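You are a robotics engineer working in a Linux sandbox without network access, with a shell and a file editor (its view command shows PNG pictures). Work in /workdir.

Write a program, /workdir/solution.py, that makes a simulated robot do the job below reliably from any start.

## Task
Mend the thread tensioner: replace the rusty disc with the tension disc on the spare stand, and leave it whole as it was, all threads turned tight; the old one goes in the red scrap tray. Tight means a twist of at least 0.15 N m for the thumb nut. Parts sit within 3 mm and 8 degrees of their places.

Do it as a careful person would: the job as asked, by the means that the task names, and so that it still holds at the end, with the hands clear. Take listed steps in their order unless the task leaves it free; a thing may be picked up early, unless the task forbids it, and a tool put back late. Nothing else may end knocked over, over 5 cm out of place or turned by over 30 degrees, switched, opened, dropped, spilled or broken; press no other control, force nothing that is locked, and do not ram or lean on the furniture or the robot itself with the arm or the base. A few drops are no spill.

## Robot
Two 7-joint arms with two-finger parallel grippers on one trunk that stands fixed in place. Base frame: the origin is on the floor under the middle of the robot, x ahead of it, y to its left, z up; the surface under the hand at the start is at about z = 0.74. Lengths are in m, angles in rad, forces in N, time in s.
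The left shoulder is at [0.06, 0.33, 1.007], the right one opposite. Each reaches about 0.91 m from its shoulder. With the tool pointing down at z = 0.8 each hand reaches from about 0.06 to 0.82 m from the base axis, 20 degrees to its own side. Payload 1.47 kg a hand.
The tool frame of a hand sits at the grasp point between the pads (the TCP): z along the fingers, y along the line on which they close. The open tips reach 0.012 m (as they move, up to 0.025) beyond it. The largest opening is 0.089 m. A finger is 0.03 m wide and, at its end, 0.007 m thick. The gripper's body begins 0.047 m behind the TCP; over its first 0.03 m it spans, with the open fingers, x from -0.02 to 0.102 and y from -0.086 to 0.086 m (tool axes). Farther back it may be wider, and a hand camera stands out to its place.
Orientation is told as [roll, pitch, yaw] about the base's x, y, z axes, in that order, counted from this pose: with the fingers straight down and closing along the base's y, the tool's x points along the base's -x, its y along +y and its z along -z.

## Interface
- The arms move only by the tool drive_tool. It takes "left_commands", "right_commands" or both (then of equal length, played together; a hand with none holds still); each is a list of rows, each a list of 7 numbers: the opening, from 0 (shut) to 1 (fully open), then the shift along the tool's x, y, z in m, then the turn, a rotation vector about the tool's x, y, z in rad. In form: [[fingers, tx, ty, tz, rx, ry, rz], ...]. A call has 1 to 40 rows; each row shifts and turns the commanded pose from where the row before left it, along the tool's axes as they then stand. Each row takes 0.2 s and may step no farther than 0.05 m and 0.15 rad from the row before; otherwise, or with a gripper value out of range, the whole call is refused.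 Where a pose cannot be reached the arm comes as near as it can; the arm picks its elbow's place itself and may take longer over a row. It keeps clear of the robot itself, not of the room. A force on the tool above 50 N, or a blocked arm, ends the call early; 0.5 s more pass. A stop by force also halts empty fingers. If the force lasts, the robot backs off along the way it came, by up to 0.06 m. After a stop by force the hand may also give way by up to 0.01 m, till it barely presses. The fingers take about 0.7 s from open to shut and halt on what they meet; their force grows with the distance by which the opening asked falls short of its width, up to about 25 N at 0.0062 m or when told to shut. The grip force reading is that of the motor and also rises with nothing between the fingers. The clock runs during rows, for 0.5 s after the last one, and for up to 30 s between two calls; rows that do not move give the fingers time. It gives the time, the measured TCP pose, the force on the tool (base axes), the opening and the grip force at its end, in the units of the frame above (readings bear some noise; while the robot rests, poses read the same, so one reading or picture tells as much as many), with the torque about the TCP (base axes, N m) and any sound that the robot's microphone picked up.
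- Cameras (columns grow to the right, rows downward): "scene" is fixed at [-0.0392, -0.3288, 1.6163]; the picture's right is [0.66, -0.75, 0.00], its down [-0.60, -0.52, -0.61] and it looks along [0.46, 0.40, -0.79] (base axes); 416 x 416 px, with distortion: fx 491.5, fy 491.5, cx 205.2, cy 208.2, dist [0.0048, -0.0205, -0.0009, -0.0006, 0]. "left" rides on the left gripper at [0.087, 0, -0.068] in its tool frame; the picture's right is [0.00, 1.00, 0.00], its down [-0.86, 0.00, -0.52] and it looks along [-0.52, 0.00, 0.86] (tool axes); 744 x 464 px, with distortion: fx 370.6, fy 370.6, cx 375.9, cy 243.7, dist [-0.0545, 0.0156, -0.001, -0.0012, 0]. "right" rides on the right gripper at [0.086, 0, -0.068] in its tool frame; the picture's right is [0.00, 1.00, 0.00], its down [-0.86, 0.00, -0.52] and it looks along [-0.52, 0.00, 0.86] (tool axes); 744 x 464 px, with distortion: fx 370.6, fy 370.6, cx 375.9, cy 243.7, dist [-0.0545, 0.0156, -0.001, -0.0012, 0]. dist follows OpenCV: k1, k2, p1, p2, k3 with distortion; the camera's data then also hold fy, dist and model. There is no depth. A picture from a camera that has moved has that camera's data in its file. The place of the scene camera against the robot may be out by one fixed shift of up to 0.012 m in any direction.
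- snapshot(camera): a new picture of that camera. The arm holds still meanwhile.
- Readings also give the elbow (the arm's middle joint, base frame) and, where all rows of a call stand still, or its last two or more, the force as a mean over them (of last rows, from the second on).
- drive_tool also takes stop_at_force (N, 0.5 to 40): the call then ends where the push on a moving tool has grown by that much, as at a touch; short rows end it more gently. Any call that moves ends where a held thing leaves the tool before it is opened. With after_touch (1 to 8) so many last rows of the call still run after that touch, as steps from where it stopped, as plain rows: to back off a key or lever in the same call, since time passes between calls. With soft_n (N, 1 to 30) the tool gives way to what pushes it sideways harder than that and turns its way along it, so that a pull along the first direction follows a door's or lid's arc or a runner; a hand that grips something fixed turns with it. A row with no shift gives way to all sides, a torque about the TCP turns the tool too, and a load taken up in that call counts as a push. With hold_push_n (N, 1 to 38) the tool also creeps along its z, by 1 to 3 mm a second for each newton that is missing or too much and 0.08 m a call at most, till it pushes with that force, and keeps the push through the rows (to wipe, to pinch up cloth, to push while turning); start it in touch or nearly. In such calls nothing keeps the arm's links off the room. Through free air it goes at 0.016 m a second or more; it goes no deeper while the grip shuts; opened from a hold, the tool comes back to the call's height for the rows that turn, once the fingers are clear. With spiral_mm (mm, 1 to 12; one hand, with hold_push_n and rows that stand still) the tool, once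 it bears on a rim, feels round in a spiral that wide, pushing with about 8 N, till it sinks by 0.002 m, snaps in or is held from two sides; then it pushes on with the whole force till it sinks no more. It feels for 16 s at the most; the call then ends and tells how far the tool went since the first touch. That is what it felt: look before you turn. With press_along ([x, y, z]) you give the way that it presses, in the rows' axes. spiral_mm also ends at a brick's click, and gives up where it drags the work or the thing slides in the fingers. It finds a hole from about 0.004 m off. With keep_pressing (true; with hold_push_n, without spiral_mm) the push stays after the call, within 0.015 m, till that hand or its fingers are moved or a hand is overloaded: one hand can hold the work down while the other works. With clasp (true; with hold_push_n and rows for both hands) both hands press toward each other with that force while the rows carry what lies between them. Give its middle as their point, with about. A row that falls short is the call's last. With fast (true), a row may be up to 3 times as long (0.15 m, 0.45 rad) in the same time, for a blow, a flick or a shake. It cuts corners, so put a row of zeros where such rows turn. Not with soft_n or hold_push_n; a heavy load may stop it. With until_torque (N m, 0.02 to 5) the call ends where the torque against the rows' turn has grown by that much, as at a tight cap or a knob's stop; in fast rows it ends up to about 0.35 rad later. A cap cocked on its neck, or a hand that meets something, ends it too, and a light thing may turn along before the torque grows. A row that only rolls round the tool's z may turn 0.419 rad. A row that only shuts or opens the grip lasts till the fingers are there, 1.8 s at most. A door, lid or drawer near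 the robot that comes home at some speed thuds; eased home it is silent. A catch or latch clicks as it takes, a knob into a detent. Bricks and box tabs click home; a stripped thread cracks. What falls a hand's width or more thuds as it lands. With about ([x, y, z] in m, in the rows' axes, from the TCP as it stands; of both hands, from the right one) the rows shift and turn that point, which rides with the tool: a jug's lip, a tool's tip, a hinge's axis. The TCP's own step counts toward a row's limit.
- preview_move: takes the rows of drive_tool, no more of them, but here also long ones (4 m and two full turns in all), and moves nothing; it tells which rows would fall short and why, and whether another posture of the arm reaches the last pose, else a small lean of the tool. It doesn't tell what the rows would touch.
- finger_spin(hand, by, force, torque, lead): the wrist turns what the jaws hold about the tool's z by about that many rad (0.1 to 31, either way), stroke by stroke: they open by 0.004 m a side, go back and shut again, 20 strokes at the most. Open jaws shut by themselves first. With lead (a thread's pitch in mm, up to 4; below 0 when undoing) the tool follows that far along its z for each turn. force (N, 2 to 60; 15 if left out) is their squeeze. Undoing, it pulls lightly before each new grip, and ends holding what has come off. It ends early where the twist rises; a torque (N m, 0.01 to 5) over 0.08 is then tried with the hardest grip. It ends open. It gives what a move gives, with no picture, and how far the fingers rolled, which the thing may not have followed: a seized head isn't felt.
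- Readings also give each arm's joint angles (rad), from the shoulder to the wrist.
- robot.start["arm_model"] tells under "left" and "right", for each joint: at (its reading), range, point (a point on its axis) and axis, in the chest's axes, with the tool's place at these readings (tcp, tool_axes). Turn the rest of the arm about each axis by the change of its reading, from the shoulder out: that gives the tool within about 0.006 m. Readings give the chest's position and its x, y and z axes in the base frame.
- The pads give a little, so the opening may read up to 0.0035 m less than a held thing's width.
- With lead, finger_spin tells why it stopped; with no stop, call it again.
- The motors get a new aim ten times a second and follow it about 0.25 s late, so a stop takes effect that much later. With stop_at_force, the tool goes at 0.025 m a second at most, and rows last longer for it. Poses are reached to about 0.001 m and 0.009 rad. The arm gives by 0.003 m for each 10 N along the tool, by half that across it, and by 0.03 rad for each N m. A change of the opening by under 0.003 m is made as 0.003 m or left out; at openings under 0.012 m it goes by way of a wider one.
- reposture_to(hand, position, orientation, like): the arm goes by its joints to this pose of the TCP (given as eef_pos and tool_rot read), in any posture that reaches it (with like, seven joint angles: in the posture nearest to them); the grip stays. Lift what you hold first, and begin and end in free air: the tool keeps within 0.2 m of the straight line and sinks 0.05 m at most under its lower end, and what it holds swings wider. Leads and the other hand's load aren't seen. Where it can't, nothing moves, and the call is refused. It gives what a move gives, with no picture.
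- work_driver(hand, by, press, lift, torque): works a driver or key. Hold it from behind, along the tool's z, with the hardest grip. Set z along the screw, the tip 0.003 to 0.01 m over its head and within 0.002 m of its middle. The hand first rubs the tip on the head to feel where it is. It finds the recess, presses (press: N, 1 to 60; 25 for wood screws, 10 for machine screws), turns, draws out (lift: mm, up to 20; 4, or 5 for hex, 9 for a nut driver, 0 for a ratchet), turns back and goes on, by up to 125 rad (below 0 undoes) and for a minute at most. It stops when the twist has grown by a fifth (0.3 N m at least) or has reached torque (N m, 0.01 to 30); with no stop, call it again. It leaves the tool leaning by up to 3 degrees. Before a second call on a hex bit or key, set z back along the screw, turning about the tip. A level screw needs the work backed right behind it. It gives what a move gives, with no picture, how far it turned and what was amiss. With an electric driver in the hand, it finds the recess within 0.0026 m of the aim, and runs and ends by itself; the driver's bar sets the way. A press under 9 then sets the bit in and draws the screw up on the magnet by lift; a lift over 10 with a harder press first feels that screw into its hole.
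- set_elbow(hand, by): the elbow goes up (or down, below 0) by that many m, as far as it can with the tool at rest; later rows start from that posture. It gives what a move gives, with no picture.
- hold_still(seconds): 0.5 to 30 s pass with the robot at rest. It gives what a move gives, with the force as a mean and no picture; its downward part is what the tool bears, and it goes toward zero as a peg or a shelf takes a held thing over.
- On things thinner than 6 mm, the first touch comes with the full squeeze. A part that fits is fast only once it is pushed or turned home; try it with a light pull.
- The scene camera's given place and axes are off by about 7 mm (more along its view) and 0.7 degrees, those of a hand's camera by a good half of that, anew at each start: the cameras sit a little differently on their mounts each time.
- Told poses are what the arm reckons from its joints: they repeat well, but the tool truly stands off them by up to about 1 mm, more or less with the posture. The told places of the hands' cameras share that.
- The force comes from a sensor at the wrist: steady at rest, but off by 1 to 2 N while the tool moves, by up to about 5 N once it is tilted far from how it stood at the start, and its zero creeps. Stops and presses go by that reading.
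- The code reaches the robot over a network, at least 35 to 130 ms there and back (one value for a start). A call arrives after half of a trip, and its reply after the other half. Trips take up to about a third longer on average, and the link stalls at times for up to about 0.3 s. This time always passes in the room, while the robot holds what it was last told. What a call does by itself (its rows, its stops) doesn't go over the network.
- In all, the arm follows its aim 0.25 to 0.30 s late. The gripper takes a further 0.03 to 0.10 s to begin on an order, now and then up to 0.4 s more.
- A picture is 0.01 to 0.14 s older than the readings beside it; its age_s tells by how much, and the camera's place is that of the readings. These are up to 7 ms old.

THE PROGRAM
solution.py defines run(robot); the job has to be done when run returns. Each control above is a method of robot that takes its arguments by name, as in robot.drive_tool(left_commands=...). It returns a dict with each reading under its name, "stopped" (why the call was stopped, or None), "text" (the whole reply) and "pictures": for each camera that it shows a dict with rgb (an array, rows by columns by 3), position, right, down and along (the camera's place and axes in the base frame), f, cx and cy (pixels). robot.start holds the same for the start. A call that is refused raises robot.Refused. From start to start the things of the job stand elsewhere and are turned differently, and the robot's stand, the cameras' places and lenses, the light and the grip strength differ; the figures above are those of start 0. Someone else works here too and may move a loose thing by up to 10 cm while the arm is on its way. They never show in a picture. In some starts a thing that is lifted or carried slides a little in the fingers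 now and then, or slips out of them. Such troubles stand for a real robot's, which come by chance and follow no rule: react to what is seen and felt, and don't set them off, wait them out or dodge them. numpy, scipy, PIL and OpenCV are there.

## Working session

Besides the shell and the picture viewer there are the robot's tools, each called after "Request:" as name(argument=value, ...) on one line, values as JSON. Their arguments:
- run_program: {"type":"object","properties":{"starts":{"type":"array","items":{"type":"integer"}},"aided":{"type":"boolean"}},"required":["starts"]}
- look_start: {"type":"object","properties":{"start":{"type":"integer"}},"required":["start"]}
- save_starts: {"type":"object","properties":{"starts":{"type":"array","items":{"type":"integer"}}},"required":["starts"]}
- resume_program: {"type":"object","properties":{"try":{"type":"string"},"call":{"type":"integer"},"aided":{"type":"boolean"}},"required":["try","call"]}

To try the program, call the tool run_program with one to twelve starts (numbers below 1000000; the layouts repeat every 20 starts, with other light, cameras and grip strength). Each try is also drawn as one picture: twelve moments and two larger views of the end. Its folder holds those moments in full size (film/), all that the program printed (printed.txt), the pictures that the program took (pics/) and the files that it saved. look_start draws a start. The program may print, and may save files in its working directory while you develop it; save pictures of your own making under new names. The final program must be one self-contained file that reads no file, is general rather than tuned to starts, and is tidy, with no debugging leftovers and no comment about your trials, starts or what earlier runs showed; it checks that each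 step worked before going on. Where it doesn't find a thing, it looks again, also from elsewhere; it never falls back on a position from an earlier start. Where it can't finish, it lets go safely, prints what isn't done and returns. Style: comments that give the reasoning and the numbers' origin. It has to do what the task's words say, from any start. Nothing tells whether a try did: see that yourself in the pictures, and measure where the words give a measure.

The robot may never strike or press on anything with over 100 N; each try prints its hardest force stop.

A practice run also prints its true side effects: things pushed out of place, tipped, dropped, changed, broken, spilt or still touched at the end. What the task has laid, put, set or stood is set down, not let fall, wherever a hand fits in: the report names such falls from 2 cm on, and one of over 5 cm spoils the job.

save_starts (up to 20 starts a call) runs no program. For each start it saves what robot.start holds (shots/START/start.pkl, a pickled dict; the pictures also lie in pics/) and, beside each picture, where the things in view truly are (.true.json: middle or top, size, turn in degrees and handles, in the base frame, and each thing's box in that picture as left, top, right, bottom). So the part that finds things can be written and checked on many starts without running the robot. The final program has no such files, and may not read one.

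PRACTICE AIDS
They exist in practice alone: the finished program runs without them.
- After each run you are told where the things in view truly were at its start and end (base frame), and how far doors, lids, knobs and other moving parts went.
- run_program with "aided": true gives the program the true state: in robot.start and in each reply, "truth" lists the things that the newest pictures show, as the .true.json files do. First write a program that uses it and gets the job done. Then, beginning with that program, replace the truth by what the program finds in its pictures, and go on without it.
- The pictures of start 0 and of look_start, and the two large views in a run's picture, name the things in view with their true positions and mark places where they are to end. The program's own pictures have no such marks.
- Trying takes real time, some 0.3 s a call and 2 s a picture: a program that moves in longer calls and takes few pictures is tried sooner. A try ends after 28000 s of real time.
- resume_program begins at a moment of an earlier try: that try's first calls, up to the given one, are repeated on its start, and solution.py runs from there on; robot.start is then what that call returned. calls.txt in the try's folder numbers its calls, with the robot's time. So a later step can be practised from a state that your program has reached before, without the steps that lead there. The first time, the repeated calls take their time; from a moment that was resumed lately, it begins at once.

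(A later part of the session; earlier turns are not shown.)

View /workdir/pics/a.png

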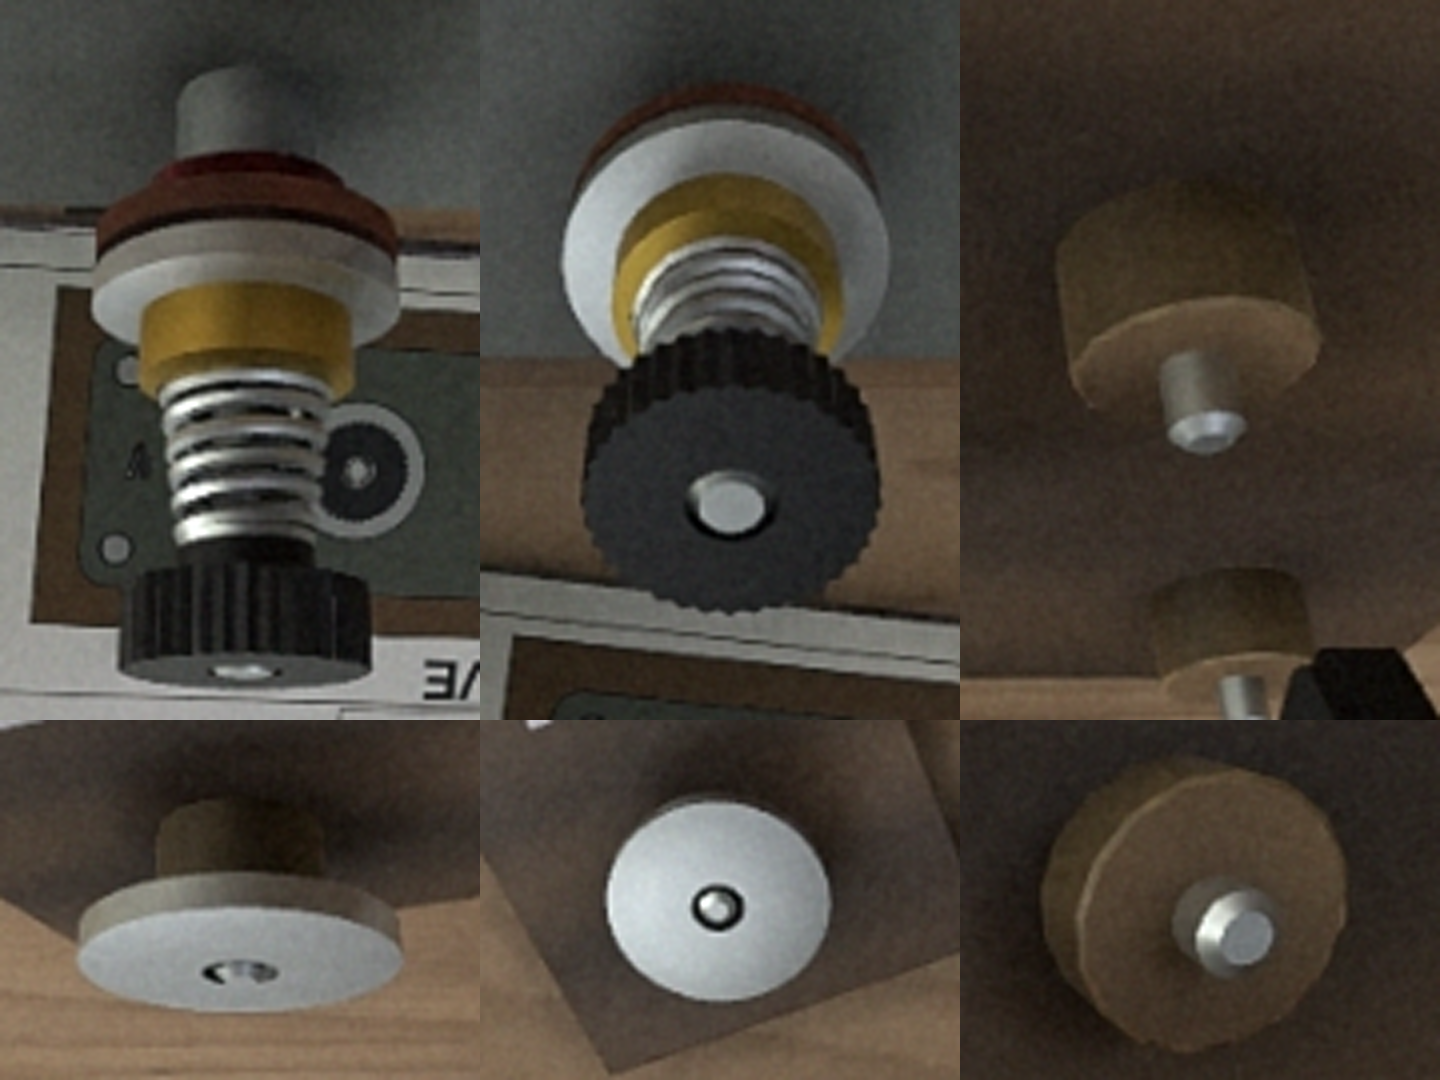

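View /workdir/pics/b.png

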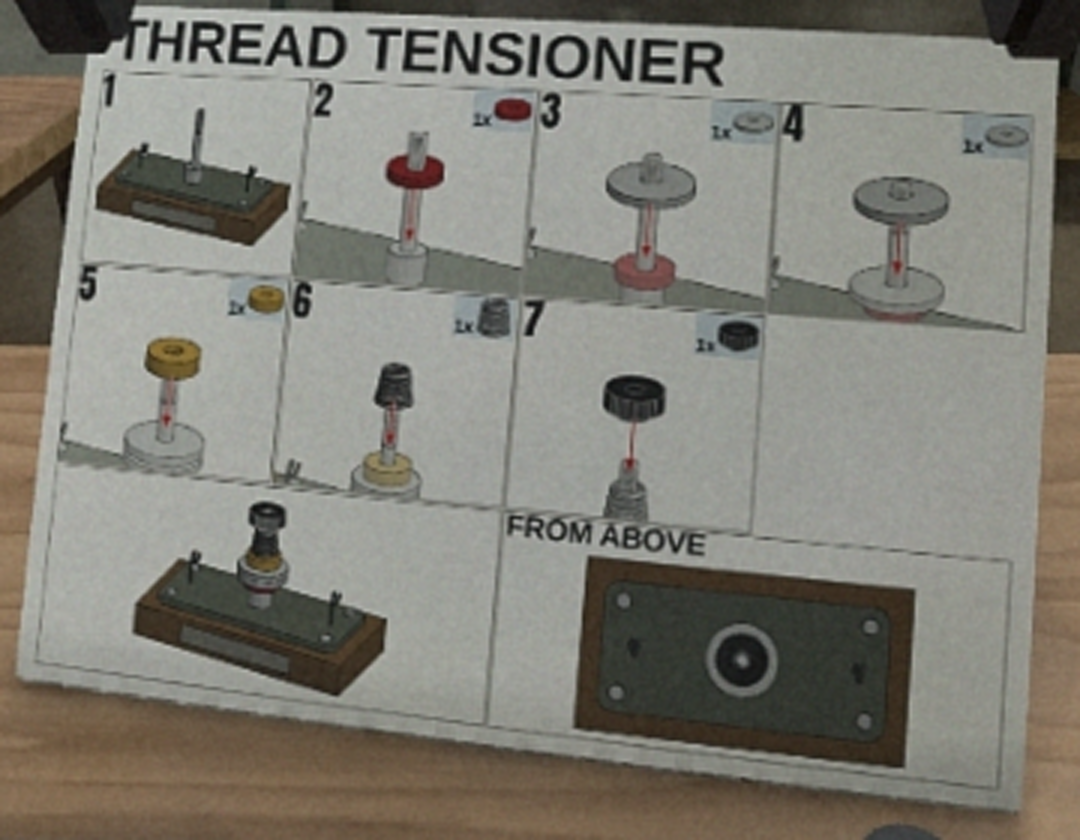

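```bash
cd /workdir; cat > lib0.py <<'E'
import numpy as np, cv2, pickle
from scipy.spatial.transform import Rotation as Ro
np.set_printoptions(precision=4,suppress=True,linewidth=200)
R0=np.diag([-1.,1,-1])
def rot(r,p,y): return Ro.from_euler('xyz',[r,p,y]).as_matrix()@R0
LOG=[]
class Arm:
    def __init__(s,robot,h):
        s.robot=robot;s.h=h;s.r=robot.start;s.g=1.0
    @property
    def p(s): return np.array(s.r[s.h+'_eef_pos'])
    @property
    def R(s): return rot(*s.r[s.h+'_tool_rot'])
    def __getitem__(s,k): return s.r[s.h+'_'+k]
    def show(s,tag=''):
        print(tag,'t',s.r['t'],s.p,s['tool_rot'],'F',s['ft_force'],'M',s['moment'],'gap',s['finger_gap'],s['grip_force'],s.r['stopped'] or '')
    def rows(s,rows,**kw):
        s.r=s.robot.drive_tool(**{s.h+'_commands':[[float(x) for x in r] for r in rows]},**kw)
        return s.r
    def go(s,p,R=None,g=None,step=0.04,wait=1,**kw):
        p0,Rc=s.p,s.R
        R=Rc if R is None else R
        if g is not None: s.g=g
        rv=Ro.from_matrix(Rc.T@R).as_rotvec()
        d=np.array(p)-p0
        n=max(1,int(np.ceil(max(np.linalg.norm(d)/step,np.linalg.norm(rv)/0.14))))
        rows=[]
        for i in range(n):
            rows.append([s.g,*(Rc.T@d/n),*(rv/n)])
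            Rc=Rc@Ro.from_rotvec(rv/n).as_matrix()
        rows+=[[s.g,0,0,0,0,0,0]]*wait
        return s.rows(rows,**kw)
    def grip(s,g):
        s.g=g
        return s.rows([[g,0,0,0,0,0,0]]*2)
    def snap(s,tag=''):
        r=s.robot.snapshot(camera=s.h)
        pic=dict(r['pictures'][s.h]); pic.update(tag=tag,tcp=s.p,R=s.R,gap=s['finger_gap'],q=s['joint angles'],hand=s.h,truth=r.get('truth'))
        LOG.append(pic)
        return pic
def save(): pickle.dump(LOG,open('log.pkl','wb'))
E
cat > exp.py <<'E'
def run(robot):
    L=Arm(robot,'left')
    Y=rot(0,0,0.8)
    L.go([0.33,0.2,0.85],Y); L.show('a'); print(L.r['text'])
    for i in range(2):
        L.rows([[1,0,0,0,0,0,0]]); L.show('zero')
    for i in range(6):
        L.rows([[1,0.0003,0,0,0,0,0]]); L.show('+x')
    for i in range(6):
        L.rows([[1,-0.0003,0,0,0,0,0]]); L.show('-x')
    for i in range(4):
        L.go([0.335,0.2,0.85],Y); L.show('go')
    for g in [1,0.7,0.55,0.43,0.31,0.22,0.0]:
        L.go([0.33,0.2,0.775],Y,g=g); L.grip(g); L.show('pre%.2f'%g)
        L.go([0.33,0.2,0.745],Y,step=0.001,stop_at_force=3); L.show('  touch')
        L.snap('g')
    print(L.r['text'])
    L.go([0.33,0.2,0.85],Y,g=1)
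    save()
E
cat lib0.py exp.py > solution.py
```

```text
(no output)
```

Request:
run_program(starts=[0])

```text
start 0: the program ran to its end; ended at 58 s after 48 calls; force stops 0; side effects: none; picture: runs/003_start0/film.png
truly, at the start (base frame, m): tension disc middle [0.584, -0.088, 0.764], turned -65.0 degrees; tension disc middle [0.48, 0.11, 0.798], turned -90.0 degrees; brass collar middle [0.48, 0.11, 0.805], turned -90.0 degrees; cone spring middle [0.48, 0.11, 0.819], turned -90.0 degrees; thumb nut middle [0.48, 0.11, 0.835], turned -90.0 degrees; rusty disc middle [0.48, 0.11, 0.792], turned -90.0 degrees; red scrap tray top [0.345, -0.193, 0.744], turned -85.0 degrees; scrap tray middle [0.345, -0.193, 0.755], turned -85.0 degrees; spare stand middle [0.575, -0.092, 0.754], turned -65.0 degrees; peg board middle [0.48, 0.36, 0.754], turned -90.0 degrees
truly, at the end (base frame, m): tension disc middle [0.584, -0.088, 0.764], turned -65.0 degrees; tension disc middle [0.48, 0.11, 0.798], turned -90.0 degrees; brass collar middle [0.48, 0.11, 0.805], turned -90.0 degrees; cone spring middle [0.48, 0.11, 0.819], turned -90.0 degrees; thumb nut middle [0.48, 0.11, 0.835], turned -90.0 degrees; rusty disc middle [0.48, 0.11, 0.792], turned -90.0 degrees; red scrap tray top [0.345, -0.193, 0.744], turned -85.0 degrees; peg board middle [0.48, 0.36, 0.754], turned -90.0 degrees; scrap tray middle [0.345, -0.193, 0.755], turned -85.0 degrees; spare stand middle [0.575, -0.092, 0.754], turned -65.0 degrees; leaflet middle [0.701, 0.223, 0.873], turned -99.0 degrees
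tool got
pre0.43 t 38.0 [0.3295 0.2001 0.7749] [0.002, -0.004, 0.805] F [-0.5, 0.0, 0.3] M [0.0, -0.08, 0.0] gap 0.0382 0.0 
  touch t 41.4 [0.3299 0.2002 0.7642] [0.002, 0.005, 0.806] F [-0.3, -0.2, 0.5] M [0.04, -0.06, 0.01] gap 0.0382 0.0 stopped in row 14 (left hand): the force on the tool changed by as much as was asked; the commanded pose now lies on the row's line, as far along as the tool got
pre0.31 t 43.4 [0.3297 0.1999 0.7742] [0.0, -0.003, 0.796] F [-0.2, -0.3, 0.1] M [0.04, -0.03, -0.01] gap 0.0274 0.1 
  touch t 46.2 [0.3297 0.2    0.7648] [0.0, -0.003, 0.796] F [-0.6, -0.3, 0.3] M [0.05, -0.1, 0.0] gap 0.0274 0.1 stopped in row 12 (left hand): the force on the tool changed by as much as was asked; the commanded pose now lies on the row's line, as far along as the tool got
pre0.22 t 48.3 [0.3296 0.2002 0.7749] [0.0, 0.002, 0.801] F [0.0, 0.0, -0.3] M [0.0, -0.01, 0.0] gap 0.0191 0.2 
  touch t 51.3 [0.33   0.2001 0.7649] [0.0, 0.002, 0.801] F [-0.1, -0.2, 0.0] M [0.03, -0.04, 0.01] gap 0.0191 0.2 stopped in row 12 (left hand): the force on the tool changed by as much as was asked; the commanded pose now lies on the row's line, as far along as the tool got
pre0.00 t 53.3 [0.3301 0.1994 0.7751] [0.0, 0.002, 0.801] F [-0.7, -0.2, -0.3] M [0.02, -0.1, 0.01] gap 0.0 18.6 
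  touch t 56.4 [0.3306 0.1997 0.764 ] [0.0, 0.002, 0.801] F [-0.5, 0.6, 0.6] M [-0.1, -0.09, 0.0] gap 0.0 18.6 stopped in row 13 (left hand): the force on the tool changed by as much as was asked; the commanded pose now lies on the row's line, as far along as the tool got
t: 56.4
left_eef_pos: [0.3306, 0.1997, 0.764]
left_tool_rot: [0.0, 0.002, 0.801]
left_ft_force: [-0.5, 0.6, 0.6]
left_moment: [-0.1, -0.09, 0.0]
left_finger_gap: 0.0
left_grip_force: 18.6
left_joint angles: [0.716, -0.08, -0.283, 2.854, -0.058, 0.365, -1.854]
left_elbow: [0.0899, 0.323, 1.303]
right_eef_pos: [0.4366, -0.1536, 1.04]
right_tool_rot: [0.002, -0.002, 0.0]
right_ft_force: [-0.4, -0.3, 0.1]
right_moment: [0.02, -0.06, -0.01]
right_finger_gap: 0.0889
right_grip_force: 0.1
right_joint angles: [1.45, -0.358, -0.869, 2.051, -0.279, 1.335, -2.463]
right_elbow: [0.091, -0.405, 1.2928]
left joints allow a turn about the tool's z of: [1.222, -4.887]
chest position: [0.0, 0.0001, 1.0072]
chest axes: [[1.0, 0.0, 0.0], [0.0, 1.0, 0.0], [0.0, 0.0, 1.0]]
stopped in row 13 (left hand): the force on the tool changed by as much as was asked; the commanded pose now lies on the row's line, as far along as the tool got
```

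```bash
cd /workdir/runs/003_start0; grep -E "^(a |zero|\+x|-x|go|pre|  touch)" printed.txt | cut -c1-125
```

```text
a t 2.2 [0.3294 0.2006 0.8502] [0.0, -0.002, 0.803] F [0.1, -0.2, 0.1] M [0.03, 0.01, 0.0] gap 0.0889 0.0 
zero t 3.0 [0.3294 0.2006 0.8504] [-0.001, -0.002, 0.801] F [-0.2, -0.1, 0.0] M [0.02, -0.04, 0.0] gap 0.0889 0.0 
zero t 3.7 [0.3294 0.2006 0.8503] [0.0, -0.002, 0.801] F [0.0, -0.1, 0.0] M [0.01, -0.01, 0.0] gap 0.0889 0.1 
+x t 4.5 [0.3294 0.2006 0.8503] [0.0, -0.002, 0.801] F [0.0, 0.0, -0.2] M [0.01, 0.0, 0.0] gap 0.0889 0.1 
+x t 5.3 [0.3294 0.2006 0.8503] [0.0, -0.002, 0.801] F [-0.2, 0.1, 0.0] M [-0.01, -0.03, 0.0] gap 0.0889 0.0 
+x t 6.1 [0.3287 0.1999 0.8505] [0.0, -0.002, 0.801] F [0.1, -0.2, 0.3] M [0.03, 0.0, -0.01] gap 0.0889 0.0 
+x t 6.8 [0.3288 0.1999 0.8504] [0.0, -0.002, 0.801] F [-0.1, -0.3, 0.1] M [0.04, -0.02, -0.01] gap 0.0889 0.0 
+x t 7.6 [0.3288 0.1999 0.8504] [0.0, -0.002, 0.801] F [0.1, -0.1, 0.3] M [0.02, 0.01, 0.0] gap 0.0889 0.0 
+x t 8.4 [0.3283 0.1986 0.8505] [0.0, -0.002, 0.801] F [-0.1, 0.0, -0.1] M [0.0, -0.02, 0.0] gap 0.0889 0.0 
-x t 9.2 [0.3284 0.1987 0.8505] [0.0, -0.002, 0.801] F [0.0, 0.1, 0.0] M [-0.01, 0.0, 0.0] gap 0.0889 0.1 
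-x t 9.9 [0.3292 0.1993 0.8503] [0.0, -0.002, 0.801] F [0.1, 0.2, 0.0] M [-0.02, 0.02, -0.01] gap 0.0889 0.1 
-x t 10.7 [0.3291 0.1993 0.8503] [0.0, -0.002, 0.801] F [-0.2, 0.0, 0.1] M [0.01, -0.03, 0.0] gap 0.0889 0.1 
-x t 11.5 [0.3291 0.1993 0.8503] [0.0, -0.002, 0.801] F [-0.2, 0.1, 0.2] M [-0.02, -0.02, -0.01] gap 0.0889 0.1 
-x t 12.2 [0.3292 0.2006 0.8505] [-0.001, -0.002, 0.801] F [-0.3, 0.0, -0.1] M [0.0, -0.05, 0.0] gap 0.0889 0.0 
-x t 13.0 [0.3292 0.2006 0.8504] [0.0, -0.002, 0.801] F [-0.2, -0.1, -0.4] M [0.01, -0.03, 0.01] gap 0.0889 0.0 
go t 14.0 [0.335  0.2    0.8497] [0.0, -0.002, 0.803] F [-0.4, -0.2, -0.4] M [0.04, -0.06, -0.01] gap 0.0889 0.1 
go t 15.0 [0.3356 0.199  0.8497] [0.0, 0.004, 0.796] F [-0.3, -0.1, 0.1] M [0.02, -0.05, -0.01] gap 0.0889 0.0 
go t 15.9 [0.3348 0.2004 0.8504] [0.0, 0.004, 0.796] F [-0.1, -0.2, -0.1] M [0.04, -0.02, 0.0] gap 0.0889 0.0 
go t 16.9 [0.3351 0.2011 0.8494] [0.0, -0.005, 0.804] F [-0.1, -0.3, -0.2] M [0.05, -0.03, 0.01] gap 0.0889 0.1 
pre1.00 t 19.1 [0.3301 0.1993 0.7758] [-0.002, -0.005, 0.804] F [-0.6, -0.2, 0.2] M [0.03, -0.1, 0.01] gap 0.0889 0.2 
  touch t 24.7 [0.3297 0.1989 0.7522] [0.0, 0.003, 0.796] F [-0.1, -0.2, 0.7] M [0.03, -0.04, 0.0] gap 0.0889 0.1 stopped in 
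pre0.70 t 26.7 [0.3305 0.2004 0.7743] [0.0, 0.003, 0.796] F [-0.7, 0.2, -0.1] M [-0.03, -0.11, 0.0] gap 0.0619 0.0 
  touch t 30.6 [0.3308 0.2003 0.7604] [0.0, 0.004, 0.805] F [-0.3, 0.0, 0.7] M [0.01, -0.05, 0.0] gap 0.0619 0.5 stopped in r
pre0.55 t 32.6 [0.3292 0.2001 0.7751] [0.0, -0.004, 0.796] F [-0.2, 0.1, -0.2] M [-0.02, -0.05, 0.0] gap 0.049 0.0 
  touch t 36.0 [0.3296 0.2    0.7627] [0.0, -0.004, 0.796] F [0.0, -0.2, 0.2] M [0.03, -0.01, 0.01] gap 0.049 0.0 stopped in 
pre0.43 t 38.0 [0.3295 0.2001 0.7749] [0.002, -0.004, 0.805] F [-0.5, 0.0, 0.3] M [0.0, -0.08, 0.0] gap 0.0382 0.0 
  touch t 41.4 [0.3299 0.2002 0.7642] [0.002, 0.005, 0.806] F [-0.3, -0.2, 0.5] M [0.04, -0.06, 0.01] gap 0.0382 0.0 stopped 
pre0.31 t 43.4 [0.3297 0.1999 0.7742] [0.0, -0.003, 0.796] F [-0.2, -0.3, 0.1] M [0.04, -0.03, -0.01] gap 0.0274 0.1 
  touch t 46.2 [0.3297 0.2    0.7648] [0.0, -0.003, 0.796] F [-0.6, -0.3, 0.3] M [0.05, -0.1, 0.0] gap 0.0274 0.1 stopped in 
pre0.22 t 48.3 [0.3296 0.2002 0.7749] [0.0, 0.002, 0.801] F [0.0, 0.0, -0.3] M [0.0, -0.01, 0.0] gap 0.0191 0.2 
  touch t 51.3 [0.33   0.2001 0.7649] [0.0, 0.002, 0.801] F [-0.1, -0.2, 0.0] M [0.03, -0.04, 0.01] gap 0.0191 0.2 stopped in
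pre0.00 t 53.3 [0.3301 0.1994 0.7751] [0.0, 0.002, 0.801] F [-0.7, -0.2, -0.3] M [0.02, -0.1, 0.01] gap 0.0 18.6 
  touch t 56.4 [0.3306 0.1997 0.764 ] [0.0, 0.002, 0.801] F [-0.5, 0.6, 0.6] M [-0.1, -0.09, 0.0] gap 0.0 18.6 stopped in row
```

```bash
cd /workdir; cat > t2.py <<'E'
import json,numpy as np,cv2
np.set_printoptions(precision=4,suppress=True,linewidth=200)
def cam(n): return json.load(open(f'runs/002_start0/pics/{n}_left.json'))
def ray(c,u,v):
    K=np.array([[c['f'],0,c['cx']],[0,c['fy'],c['cy']],[0,0,1]])
    x,y=cv2.undistortPoints(np.array([[[u,v]]],float),K,np.array(c['dist']))[0,0]
    d=x*np.array(c['right'])+y*np.array(c['down'])+np.array(c['along'])
    return np.array(c['position']),d/np.linalg.norm(d)
def on(c,u,v,z):
    o,d=ray(c,u,v); return o+d*(z-o[2])/d[2]
c=cam('014')
for p in [(258,222),(378.5,222),(499,223),(465,73)]: print(on(c,*p,0.768))
for p in [(224,256),(535,258)]: print(on(c,*p,0.748))
c=cam('016')
for p in [(945-744,320),(1123-744,322),(1268-744,108)]: print(on(c,*p,0.768))
c=cam('008')
for z in [0.765,0.77]:
  for p in [(253,639-464),(509,640-464),(267,720-464),(493,720-464)]: print(on(c,*p,z))
print(on(c,383,770-464,0.842))
c=cam('006')
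for z in [0.765,0.77]:
  for p in [(1028-744,135),(1221-744,136),(1036-744,202),(1212-744,202)]: print(on(c,*p,z))
print(on(c,1125-744,216,0.842))
E
python3 t2.py
```

```text
[0.518 0.295 0.768]
[0.5182 0.3609 0.768 ]
[0.5189 0.4272 0.768 ]
[0.4431 0.3996 0.768 ]
[0.553  0.2615 0.748 ]
[0.5551 0.4629 0.748 ]
[0.5152 0.2964 0.768 ]
[0.5158 0.3607 0.768 ]
[0.4422 0.398  0.768 ]
[0.459  0.0485 0.765 ]
[0.4597 0.176  0.765 ]
[0.5071 0.0481 0.765 ]
[0.5075 0.1757 0.765 ]
[0.4571 0.0503 0.77  ]
[0.4578 0.1741 0.77  ]
[0.5038 0.0499 0.77  ]
[0.5042 0.1738 0.77  ]
[0.477  0.1118 0.842 ]
[0.4596 0.0485 0.765 ]
[0.4603 0.176  0.765 ]
[0.5081 0.0482 0.765 ]
[0.5082 0.1759 0.765 ]
[0.4582 0.0498 0.77  ]
[0.4589 0.1746 0.77  ]
[0.5057 0.0494 0.77  ]
[0.5059 0.1746 0.77  ]
[0.4801 0.1115 0.842 ]
```

```bash
cd /workdir; python3 - <<'E'
s=open('lib0.py').read()
s=s.replace("s.robot=robot;s.h=h;s.r=robot.start;s.g=1.0","s.robot=robot;s.h=h;s.r=robot.start;s.g=1.0;s.cp=s.p;s.cR=s.R")
s=s.replace("p0,Rc=s.p,s.R\n","p0,Rc=s.cp,s.cR\n")
s=s.replace("        return s.rows(rows,**kw)\n","""        r=s.rows(rows,**kw)
        s.cp,s.cR=np.array(p,float),R
        if r['stopped'] or np.linalg.norm(s.p-s.cp)>0.006:
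            print('   !',r['stopped'],s.p,s.cp)
            s.cp,s.cR=s.p,s.R
        return r
    def sync(s): s.cp,s.cR=s.p,s.R
    def yaw(s,p,k=0.9):
        sg=1 if s.h=='left' else -1
        return np.arctan2(p[1]-sg*0.33,p[0]-0.06)+sg*k
""")
s+="""
def things(robot):
    T={}
    for t in robot.start['truth']:
        if 'centre' in t:
            n=t['name']
            if n=='tension disc' and t['centre'][2]<0.78: n='spare'
            T[n]=np.array(t['centre'])
    return T
"""
open('lib0.py','w').write(s)
E
cat > exp.py <<'E'
def run(robot):
    L=Arm(robot,'left');Rr=Arm(robot,'right')
    T=things(robot)
    P=T['thumb nut']*[1,1,0]; B=P+[0,0.25,0]; S=T['spare']*[1,1,0]
    Z=np.array([0,0,1.])
    Rr.go([0.38,-0.1,1.08],rot(0,0,0)); Rr.snap('survey')
    Rr.go(S+0.90*Z,rot(0,0,Rr.yaw(S))); Rr.snap('spare')
    Rr.go(S+0.81*Z); Rr.snap('spare')
    Rr.go(S+0.95*Z)
    Rr.go([0.35,-0.45,1.0],rot(0,0,-1.2))
    L.go([0.38,0.22,1.08],rot(0,0,0)); L.snap('survey'); L.show()
    for k,z in [(0.4,0.95),(0.4,0.875),(0.9,0.875),(1.5,0.875),(2.5,0.875),(3.5,0.875),(3.5,0.95),(2.5,0.95),(1.5,0.95)]:
        L.go(P+z*Z,rot(0,0,L.yaw(P,k))); L.snap('cal'); print(L['joint angles'])
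    for t in [-0.35,0.35]:
        R=rot(0,0,L.yaw(P,1.5))@Ro.from_rotvec([0,t,0]).as_matrix()
        L.go(P+0.81*Z-R[:,2]*0.09,R); L.snap('cal'); print(L['joint angles'])
    L.go(P+0.92*Z,rot(0,0,L.yaw(P)))
    L.go(B+0.92*Z,rot(0,0,L.yaw(B))); L.snap('board')
    for d in [(0.038,-0.065),(0.038,0),(0.038,0.065),(-0.038,0.038)]:
        Q=B+[*d,0]
        L.go(Q+0.82*Z,rot(0,0,L.yaw(Q))); L.snap('peg'); print(L['joint angles'])
    L.go(Q+0.92*Z)
    pickle.dump(T,open('T.pkl','wb'))
    save()
E
cat lib0.py exp.py > solution.py
```

```text
(no output)
```

Request:
run_program(starts=[0,1,15,8], aided=true)

```text
start 0: the program ran to its end; ended at 43 s after 44 calls; force stops 0; side effects: none; picture: runs/004_start0/film.png
truly, at the start (base frame, m): tension disc middle [0.584, -0.088, 0.764], turned -65.0 degrees; tension disc middle [0.48, 0.11, 0.798], turned -90.0 degrees; brass collar middle [0.48, 0.11, 0.805], turned -90.0 degrees; cone spring middle [0.48, 0.11, 0.819], turned -90.0 degrees; thumb nut middle [0.48, 0.11, 0.835], turned -90.0 degrees; rusty disc middle [0.48, 0.11, 0.792], turned -90.0 degrees; red scrap tray top [0.345, -0.193, 0.744], turned -85.0 degrees; scrap tray middle [0.345, -0.193, 0.755], turned -85.0 degrees; spare stand middle [0.575, -0.092, 0.754], turned -65.0 degrees; peg board middle [0.48, 0.36, 0.754], turned -90.0 degrees
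truly, at the end (base frame, m): tension disc middle [0.584, -0.088, 0.764], turned -65.0 degrees; tension disc middle [0.48, 0.11, 0.798], turned -90.0 degrees; brass collar middle [0.48, 0.11, 0.805], turned -90.0 degrees; cone spring middle [0.48, 0.11, 0.819], turned -90.0 degrees; thumb nut middle [0.48, 0.11, 0.835], turned -90.0 degrees; rusty disc middle [0.48, 0.11, 0.792], turned -90.0 degrees; red scrap tray top [0.345, -0.193, 0.744], turned -85.0 degrees; peg board middle [0.48, 0.36, 0.754], turned -90.0 degrees; leaflet middle [0.701, 0.223, 0.873], turned -99.0 degrees; scrap tray middle [0.345, -0.193, 0.755], turned -85.0 degrees
 t 10.9 [0.3793 0.2206 1.0799] [0.0, 0.002, 0.0] F [-0.7, -0.2, 0.3] M [0.04, -0.13, 0.0] gap 0.0889 0.1 
[0.955, 0.037, -0.478, 2.054, 0.019, 1.058, -2.752]
[0.927, 0.147, -0.456, 2.162, 0.086, 0.852, -2.801]
[0.946, 0.147, -0.475, 2.162, 0.089, 0.85, -2.309]
[0.969, 0.148, -0.499, 2.162, 0.094, 0.852, -1.712]
[1.098, 0.161, -0.63, 2.164, 0.126, 0.853, -0.735]
[1.218, 0.178, -0.759, 2.162, 0.164, 0.857, 0.237]
[1.23, 0.042, -0.759, 2.056, 0.035, 1.056, 0.332]
[1.164, 0.042, -0.689, 2.054, 0.031, 1.058, -0.667]
[1.101, 0.038, -0.627, 2.054, 0.026, 1.058, -1.662]
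[1.358, 0.166, -0.696, 2.126, -0.291, 0.949, -1.276]
[0.923, 0.227, -0.689, 2.039, 0.538, 1.107, -2.173]
[0.831, 0.272, -0.763, 2.257, 0.286, 0.714, -2.447]
[0.768, 0.291, -0.845, 2.258, 0.335, 0.717, -2.491]
[0.639, 0.328, -0.86, 2.224, 0.374, 0.738, -2.513]
[0.805, -0.021, -0.984, 2.531, -0.03, 0.621, -2.22]

start 1: the program ran to its end; ended at 45 s after 44 calls; force stops 0; side effects: none; picture: runs/004_start1/film.png
truly, at the start (base frame, m): tension disc middle [0.603, 0.053, 0.764], turned -103.0 degrees; tension disc middle [0.58, 0.21, 0.798], turned -90.0 degrees; brass collar middle [0.58, 0.21, 0.805], turned -90.0 degrees; cone spring middle [0.58, 0.21, 0.819], turned -90.0 degrees; thumb nut middle [0.58, 0.21, 0.835], turned -90.0 degrees; rusty disc middle [0.58, 0.21, 0.792], turned -90.0 degrees; red scrap tray top [0.515, -0.128, 0.744], turned -117.0 degrees; scrap tray middle [0.515, -0.128, 0.755], turned -117.0 degrees; spare stand middle [0.594, 0.056, 0.754], turned -103.0 degrees; peg board middle [0.58, 0.46, 0.754], turned -90.0 degrees
truly, at the end (base frame, m): tension disc middle [0.603, 0.053, 0.764], turned -103.0 degrees; tension disc middle [0.58, 0.21, 0.798], turned -90.0 degrees; brass collar middle [0.58, 0.21, 0.805], turned -90.0 degrees; cone spring middle [0.58, 0.21, 0.819], turned -90.0 degrees; thumb nut middle [0.58, 0.21, 0.835], turned -90.0 degrees; rusty disc middle [0.58, 0.21, 0.792], turned -90.0 degrees; red scrap tray top [0.515, -0.128, 0.744], turned -117.0 degrees; peg board middle [0.58, 0.46, 0.754], turned -90.0 degrees; leaflet middle [0.855, 0.333, 0.873], turned -70.0 degrees; scrap tray middle [0.515, -0.128, 0.755], turned -117.0 degrees
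 t 12.0 [0.38   0.219  1.0804] [0.0, -0.005, 0.002] F [-0.3, 0.1, -0.4] M [-0.02, -0.03, 0.0] gap 0.0889 0.0 
[2.307, -0.593, -1.833, 1.775, -0.6, 1.253, -2.332]
[2.353, -0.688, -1.929, 1.876, -0.723, 1.108, -2.258]
[2.4, -0.616, -2.007, 1.885, -0.639, 1.063, -1.815]
[2.468, -0.543, -2.11, 1.894, -0.545, 1.019, -1.271]
[2.604, -0.452, -2.285, 1.901, -0.408, 0.976, -0.36]
[2.663, -0.422, -2.358, 1.906, -0.36, 0.958, 0.609]
[2.621, -0.321, -2.299, 1.805, -0.262, 1.133, 0.545]
[2.485, -0.386, -2.126, 1.799, -0.356, 1.154, -0.393]
[2.356, -0.496, -1.936, 1.792, -0.497, 1.199, -1.297]
[2.724, -0.51, -2.154, 1.834, -0.819, 1.239, -0.969]
[2.203, -0.742, -1.927, 1.805, -0.382, 1.101, -1.499]
[2.187, -0.78, -2.121, 1.792, -0.78, 1.03, -1.749]
[2.107, -0.803, -2.14, 1.742, -0.778, 1.045, -1.759]
[2.072, -0.826, -2.196, 1.653, -0.75, 1.063, -1.792]
[1.831, -0.632, -2.072, 2.025, -0.714, 0.915, -1.752]

start 15: the program ran to its end; ended at 44 s after 44 calls; force stops 0; side effects: none; picture: runs/004_start15/film.png
truly, at the start (base frame, m): tension disc middle [0.569, 0.061, 0.764], turned -103.0 degrees; tension disc middle [0.53, 0.21, 0.798], turned -90.0 degrees; brass collar middle [0.53, 0.21, 0.805], turned -90.0 degrees; cone spring middle [0.53, 0.21, 0.819], turned -90.0 degrees; thumb nut middle [0.53, 0.21, 0.835], turned -90.0 degrees; rusty disc middle [0.53, 0.21, 0.792], turned -90.0 degrees; red scrap tray top [0.409, 0.014, 0.744], turned -89.0 degrees; scrap tray middle [0.409, 0.014, 0.755], turned -89.0 degrees; peg board middle [0.53, 0.46, 0.754], turned -90.0 degrees; spare stand middle [0.56, 0.064, 0.754], turned -103.0 degrees
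truly, at the end (base frame, m): tension disc middle [0.569, 0.061, 0.764], turned -103.0 degrees; tension disc middle [0.53, 0.21, 0.798], turned -90.0 degrees; brass collar middle [0.53, 0.21, 0.805], turned -90.0 degrees; cone spring middle [0.53, 0.21, 0.819], turned -90.0 degrees; thumb nut middle [0.53, 0.21, 0.835], turned -90.0 degrees; rusty disc middle [0.53, 0.21, 0.792], turned -90.0 degrees; red scrap tray top [0.409, 0.014, 0.744], turned -89.0 degrees; peg board middle [0.53, 0.46, 0.754], turned -90.0 degrees; leaflet middle [0.82, 0.247, 0.873], turned -102.0 degrees
 t 13.2 [0.3797 0.2197 1.0801] [0.0, -0.002, -0.002] F [-0.2, 0.3, 0.1] M [-0.04, -0.04, 0.0] gap 0.0888 0.1 
[-1.571, -0.777, 1.496, 1.957, 0.799, 1.349, 2.967]
[-1.623, -0.833, 1.644, 2.056, 0.913, 1.201, 2.913]
[-1.789, -1.773, 1.15, 2.005, 1.588, 2.032, 3.061]
[-1.789, -1.77, 1.152, 2.004, 1.587, 2.032, 3.06]
[-1.789, -1.772, 1.152, 2.004, 1.587, 2.032, 3.06]
[-1.789, -1.772, 1.152, 2.004, 1.587, 2.032, 3.06]
[-1.831, -1.595, 1.061, 1.894, 1.422, 2.059, 3.051]
[-1.808, -1.545, 1.098, 1.892, 1.386, 2.011, 2.059]
[-1.778, -1.484, 1.14, 1.894, 1.339, 1.951, 1.073]
   ! None [0.527  0.241  0.8944] [0.5203 0.1807 0.8945]
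[-1.854, -1.398, 1.297, 2.101, 1.553, 1.948, 0.878]
[-1.965, -1.459, 1.278, 1.929, 1.518, 2.072, 3.058]
   ! None [0.508  0.2219 0.9168] [0.53 0.21 0.92]
   ! None [0.5265 0.4218 0.9187] [0.53 0.46 0.92]
   ! None [0.5266 0.4234 0.9188] [0.568 0.395 0.82 ]
[-2.281, -1.778, 1.021, 2.011, 1.573, 2.138, 3.06]
   ! None [0.5266 0.4233 0.9162] [0.568 0.46  0.82 ]
[-2.271, -1.768, 1.037, 2.014, 1.566, 2.119, 3.06]
   ! None [0.5286 0.434  0.9083] [0.568 0.525 0.82 ]
[-2.302, -1.787, 1.044, 2.005, 1.592, 2.126, 3.06]
   ! None [0.5276 0.4352 0.905 ] [0.492 0.498 0.82 ]
[-2.299, -1.792, 1.051, 2.014, 1.593, 2.121, 3.054]

start 8: the program ran to its end; ended at 43 s after 44 calls; force stops 0; side effects: none; picture: runs/004_start8/film.png
truly, at the start (base frame, m): tension disc middle [0.543, -0.139, 0.764], turned -98.0 degrees; tension disc middle [0.43, 0.06, 0.798], turned -90.0 degrees; brass collar middle [0.43, 0.06, 0.805], turned -90.0 degrees; cone spring middle [0.43, 0.06, 0.819], turned -90.0 degrees; thumb nut middle [0.43, 0.06, 0.835], turned -90.0 degrees; rusty disc middle [0.43, 0.06, 0.792], turned -90.0 degrees; red scrap tray top [0.359, -0.185, 0.744], turned -91.0 degrees; scrap tray middle [0.359, -0.185, 0.755], turned -91.0 degrees; spare stand middle [0.533, -0.138, 0.754], turned -98.0 degrees; peg board middle [0.43, 0.31, 0.754], turned -90.0 degrees; leaflet middle [0.742, 0.153, 0.873], turned -81.0 degrees
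truly, at the end (base frame, m): tension disc middle [0.43, 0.06, 0.798], turned -90.0 degrees; brass collar middle [0.43, 0.06, 0.805], turned -90.0 degrees; thumb nut middle [0.43, 0.06, 0.835], turned -90.0 degrees; rusty disc middle [0.43, 0.06, 0.792], turned -90.0 degrees; red scrap tray top [0.359, -0.185, 0.744], turned -91.0 degrees; peg board middle [0.43, 0.31, 0.754], turned -90.0 degrees; scrap tray middle [0.359, -0.185, 0.755], turned -91.0 degrees; leaflet middle [0.742, 0.153, 0.873], turned -81.0 degrees; spare stand middle [0.533, -0.138, 0.754], turned -98.0 degrees
 t 10.5 [0.3797 0.2206 1.0797] [0.0, 0.0, 0.002] F [-0.1, 0.0, 0.0] M [0.0, -0.01, 0.01] gap 0.0888 0.1 
[0.784, -0.019, -0.152, 2.114, 0.002, 1.049, -2.737]
[0.771, 0.086, -0.141, 2.225, 0.012, 0.833, -2.752]
[0.78, 0.086, -0.152, 2.224, 0.014, 0.834, -2.246]
[0.792, 0.087, -0.162, 2.224, 0.017, 0.836, -1.655]
[0.81, 0.087, -0.183, 2.224, 0.024, 0.838, -0.663]
[0.833, 0.086, -0.204, 2.227, 0.019, 0.833, 0.347]
[0.824, -0.021, -0.192, 2.114, -0.007, 1.047, 0.367]
[0.812, -0.023, -0.178, 2.119, -0.007, 1.044, -0.637]
[0.799, -0.024, -0.169, 2.121, -0.003, 1.042, -1.637]
[0.904, 0.082, -0.061, 2.178, -0.419, 0.97, -1.175]
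[0.606, 0.136, -0.195, 2.105, 0.422, 1.052, -2.1]
[0.567, 0.077, -0.361, 2.429, 0.044, 0.639, -2.272]
[0.48, 0.054, -0.429, 2.461, 0.035, 0.63, -2.265]
[0.389, 0.065, -0.497, 2.452, 0.047, 0.634, -2.274]
[0.38, -0.204, -0.457, 2.719, -0.157, 0.613, -2.124]
```

```bash
cd /workdir; ls runs/004_start0; python3 -c "
import cv2,numpy as np,pickle
L=pickle.load(open('runs/004_start0/log.pkl','rb'))
ims=[cv2.resize(p['rgb'][:,:,::-1],None,fx=.55,fy=.55,interpolation=cv2.INTER_AREA) for p in L]
print(len(ims))
ims+=[ims[0]*0]*4
cv2.imwrite('pics/a.png',np.vstack([np.hstack(ims[i*4:i*4+4]) for i in range(5)]))
"
```

```text
T.pkl
calls.txt
film
film.png
log.pkl
pics
printed.txt
solution.py
20
```

View /workdir/pics/a.png

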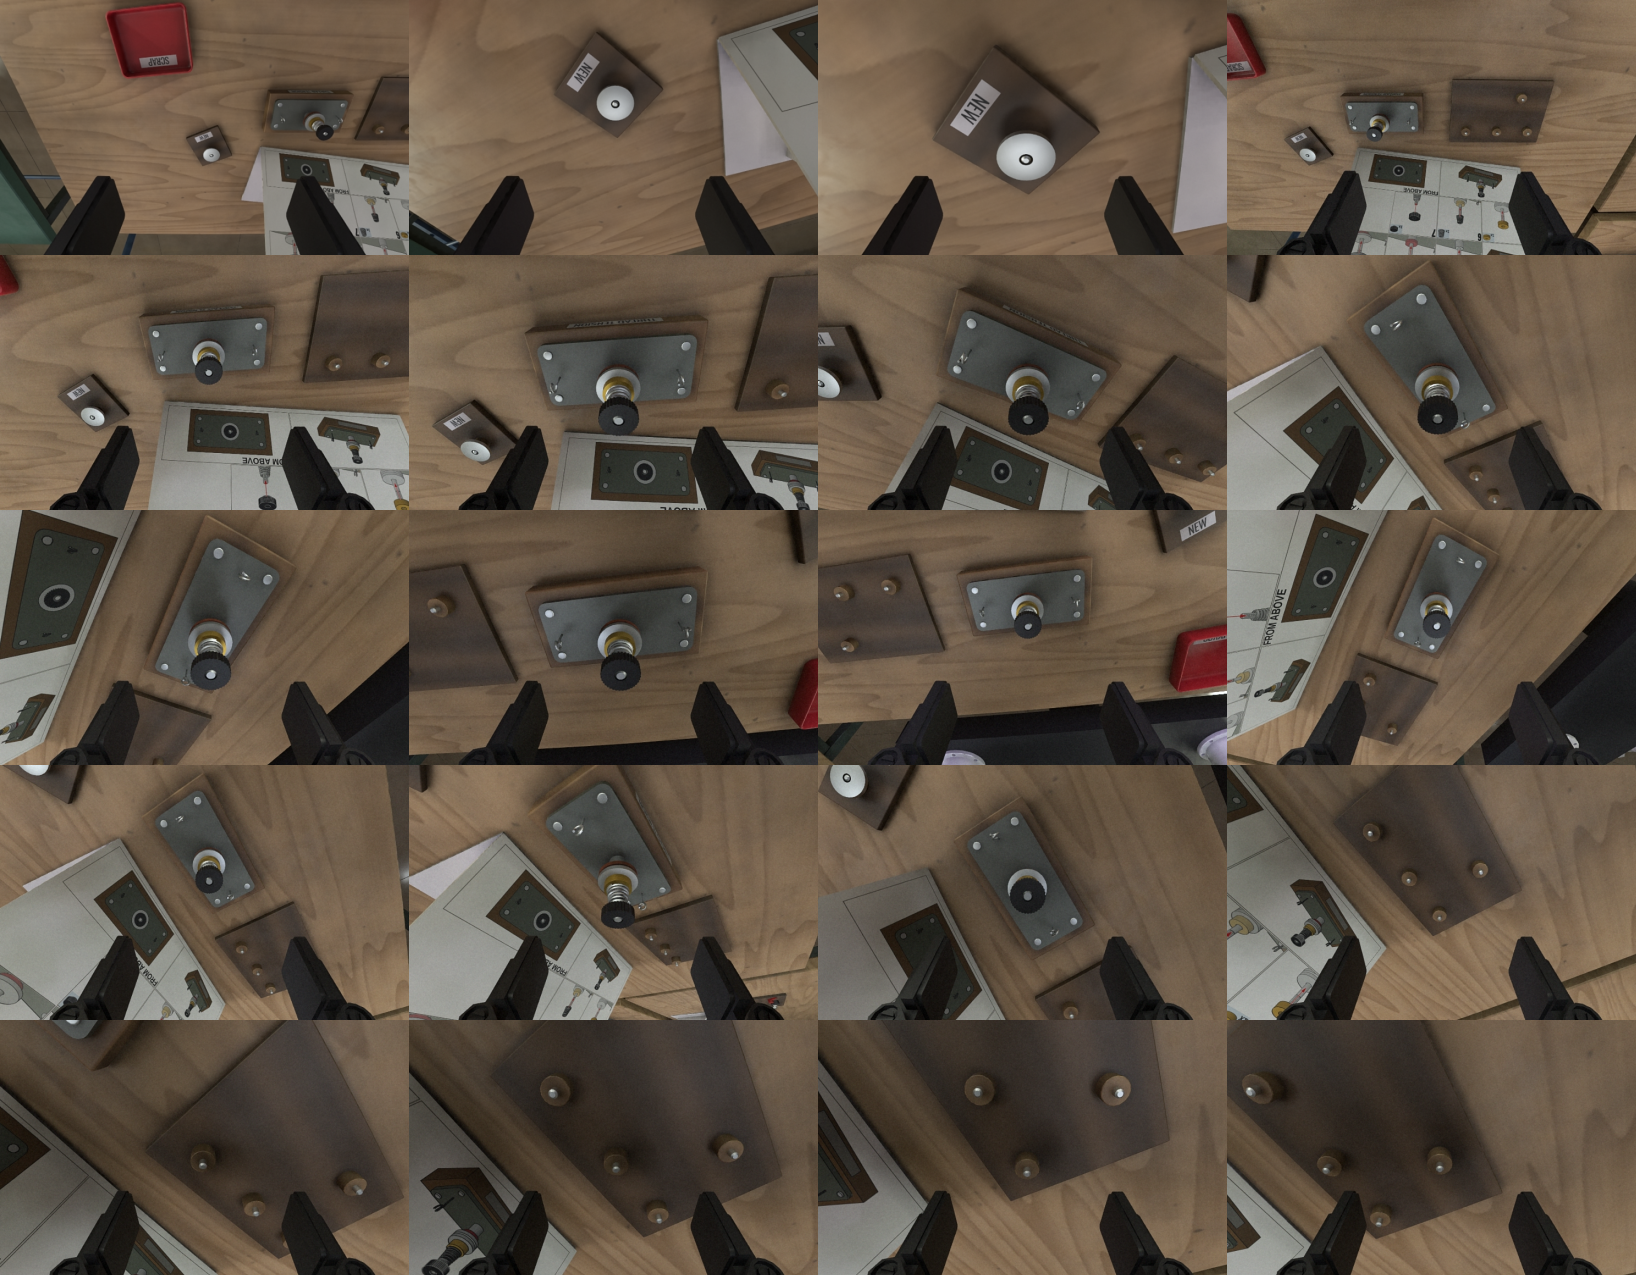

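```bash
cd /workdir; cat > vis0.py <<'E'
import numpy as np, cv2, pickle
from scipy.spatial.transform import Rotation as Ro
from scipy.optimize import least_squares
np.set_printoptions(precision=4,suppress=True,linewidth=200)
class View:
    def __init__(s,pic,mount=np.zeros(6)):
        s.pic=pic
        u,_,vt=np.linalg.svd(np.column_stack([pic['right'],pic['down'],pic['along']]))
        R=u@vt
        s.R=R@Ro.from_rotvec(mount[:3]).as_matrix(); s.o=np.array(pic['position'])+R@mount[3:]
    @property
    def img(s): return s.pic['rgb'].astype(np.float32)
    def project(s,P):
        c=(np.asarray(P)-s.o)@s.R
        x,y=c[...,0]/c[...,2],c[...,1]/c[...,2]
        k1,k2,p1,p2,k3=s.pic['dist']; r2=x*x+y*y
        k=1+r2*(k1+r2*(k2+r2*k3))
        return np.stack([s.pic['f']*(x*k+2*p1*x*y+p2*(r2+2*x*x))+s.pic['cx'],s.pic['fy']*(y*k+p1*(r2+2*y*y)+2*p2*x*y)+s.pic['cy']],-1)
    def plane(s,c,half,res):
        n=int(round(half/res)); a=np.arange(-n,n+1)*res
        X,Y=np.meshgrid(c[0]+a,c[1]+a,indexing='ij')
        uv=s.project(np.stack([X,Y,np.full_like(X,c[2])],-1)).astype(np.float32)
        return cv2.remap(s.img,uv[...,0],uv[...,1],cv2.INTER_LINEAR)
def spot(v,c,r,search=0.006,res=0.0002,ring=1.5):
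    n=int(round(r*ring/res)); a=np.arange(-n,n+1)*res
    d=np.hypot(*np.meshgrid(a,a))
    t=np.clip((r-d)/0.0006+0.5,0,1).astype(np.float32)
    im=v.plane(c,search+n*res,res).mean(2)
    m=cv2.matchTemplate(im,t,cv2.TM_CCOEFF_NORMED)
    i,j=np.unravel_index(m[1:-1,1:-1].argmax(),m[1:-1,1:-1].shape); i+=1;j+=1
    f=lambda a,b,c_:0.5*(a-c_)/min(a-2*b+c_,-1e-9)
    o=(m.shape[0]-1)/2
    return np.array(c)+[(i+f(*m[i-1:i+2,j])-o)*res,(j+f(*m[i,j-1:j+2])-o)*res,0],m[i,j]
E
cat > t3.py <<'E'
from vis0 import *
import sys
for s in [0,1,8]:
    L=pickle.load(open(f'runs/004_start{s}/log.pkl','rb'));T=pickle.load(open(f'runs/004_start{s}/T.pkl','rb'))
    P=T['thumb nut']*[1,1,0]
    cal=[p for p in L if p['tag']=='cal']
    rel=np.array([np.r_[p['R'].T@(p['position']-p['tcp']),p['R'].T@p['along'],p['R'].T@p['right']] for p in cal]); print('rel',rel.mean(0),rel.std(0))
    pts=np.array([P+[a*0.024,b*0.064,0.766] for a in(-1,1) for b in (-1,1)]+[P+[0,0,0.841]])
    rad=[0.004]*4+[0.003]
    mount=np.zeros(6)
    for it in range(2):
        obs=[]
        for k,p in enumerate(cal):
            v=View(p,mount)
            for j in range(5):
                c,sc=spot(v,pts[j],rad[j],0.008 if it==0 else 0.002)
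                if sc>0.8: obs.append((k,j,v.project(c),sc))
        def res(x,obs=obs):
            V=[View(p,x[:6]) for p in cal]
            return np.concatenate([V[k].project(x[6+3*j:9+3*j])-uv for k,j,uv,_ in obs]+[x[:3]/0.01*.3,x[3:6]/0.005*.3])
        o=least_squares(res,np.r_[mount,pts.ravel()],loss='soft_l1',f_scale=0.5,x_scale=0.001)
        mount=o.x[:6];pts=o.x[6:].reshape(-1,3)
    print(s,len(obs),'rms',np.sqrt((o.fun[:-6]**2).mean()),'mount',mount*1000); print((pts-P)*1000)
    r=o.fun[:-6].reshape(-1,2)
    for k in range(len(cal)): print('  ',k,np.round(np.array([r[i] for i,ob in enumerate(obs) if ob[0]==k]).mean(0),2),end='')
    print()
    # pegs
    pegs=[P+[d[0],0.25+d[1],0.768] for d in [(0.038,-0.065),(0.038,0),(0.038,0.065),(-0.038,0.038)]]
    pv=[View(p,mount) for p in L if p['tag'] in('peg','board')]
    for g in pegs:
        ob=[]
        for v in pv:
            uv=v.project(g)
            if not(10<uv[0]<730 and 10<uv[1]<400): continue
            c,sc=spot(v,g,0.0026,0.005)
            if sc>0.65: ob.append((v,v.project(c)))
        o=least_squares(lambda x:np.concatenate([v.project(x)-uv for v,uv in ob]),g,loss='soft_l1',x_scale=0.001)
        print(' peg',len(ob),(o.x-P-[0,0.25,0])*1000,np.sqrt((o.fun**2).mean()))
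    pickle.dump(mount,open(f'runs/004_start{s}/mount.pkl','wb'))
E
python3 t3.py
```

```text
rel [ 0.0866 -0.0003 -0.067  -0.5171 -0.001   0.8559 -0.0007  1.      0.0008] [0.0001 0.0001 0.0001 0.0006 0.0008 0.0004 0.0006 0.     0.0008]
0 49 rms 0.29261355273720485 mount [ 0.1363 -5.7339  5.9823 -1.3271  0.0942 -7.5511]
[[-24.9936 -64.3849 770.3699]
 [-23.4629  63.615  770.19  ]
 [ 22.8924 -65.0786 770.4039]
 [ 24.4838  62.8877 770.4807]
 [ -0.1062  -0.5102 840.6426]]
   0 [ 0.04 -0.48]   1 [-0.12 -0.17]   2 [-0.05  0.25]   3 [-0.13 -0.05]   4 [-0.1  -0.46]   5 [0.39 0.13]   6 [-0.13  0.07]   7 [-0.16 -0.02]   8 [-0.07  0.27]   9 [0.78 0.22]   10 [0.01 0.19]Traceback (most recent call last):
  File "/workdir/t3.py", line 37, in <module>
    o=least_squares(lambda x:np.concatenate([v.project(x)-uv for v,uv in ob]),g,loss='soft_l1',x_scale=0.001)
    return func(*args, **kwargs)
    vector_fun = VectorFunction(
        fun_wrapped,
    ...<6 lines>...
        workers=workers
    )
    self._update_fun()
    ~~~~~~~~~~~~~~~~^^
    self.f = self.fun_wrapped(xp_copy(self.x))
             ~~~~~~~~~~~~~~~~^^^^^^^^^^^^^^^^^
    return np.atleast_1d(self.fun(x))
                         ~~~~~~~~^^^
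    return self.f(x, *self.args, **self.kwargs)
           ~~~~~~^^^^^^^^^^^^^^^^^^^^^^^^^^^^^^
  File "/workdir/t3.py", line 37, in <lambda>
    o=least_squares(lambda x:np.concatenate([v.project(x)-uv for v,uv in ob]),g,loss='soft_l1',x_scale=0.001)
                             ~~~~~~~~~~~~~~^^^^^^^^^^^^^^^^^^^^^^^^^^^^^^^^^^
ValueError: need at least one array to concatenate
```

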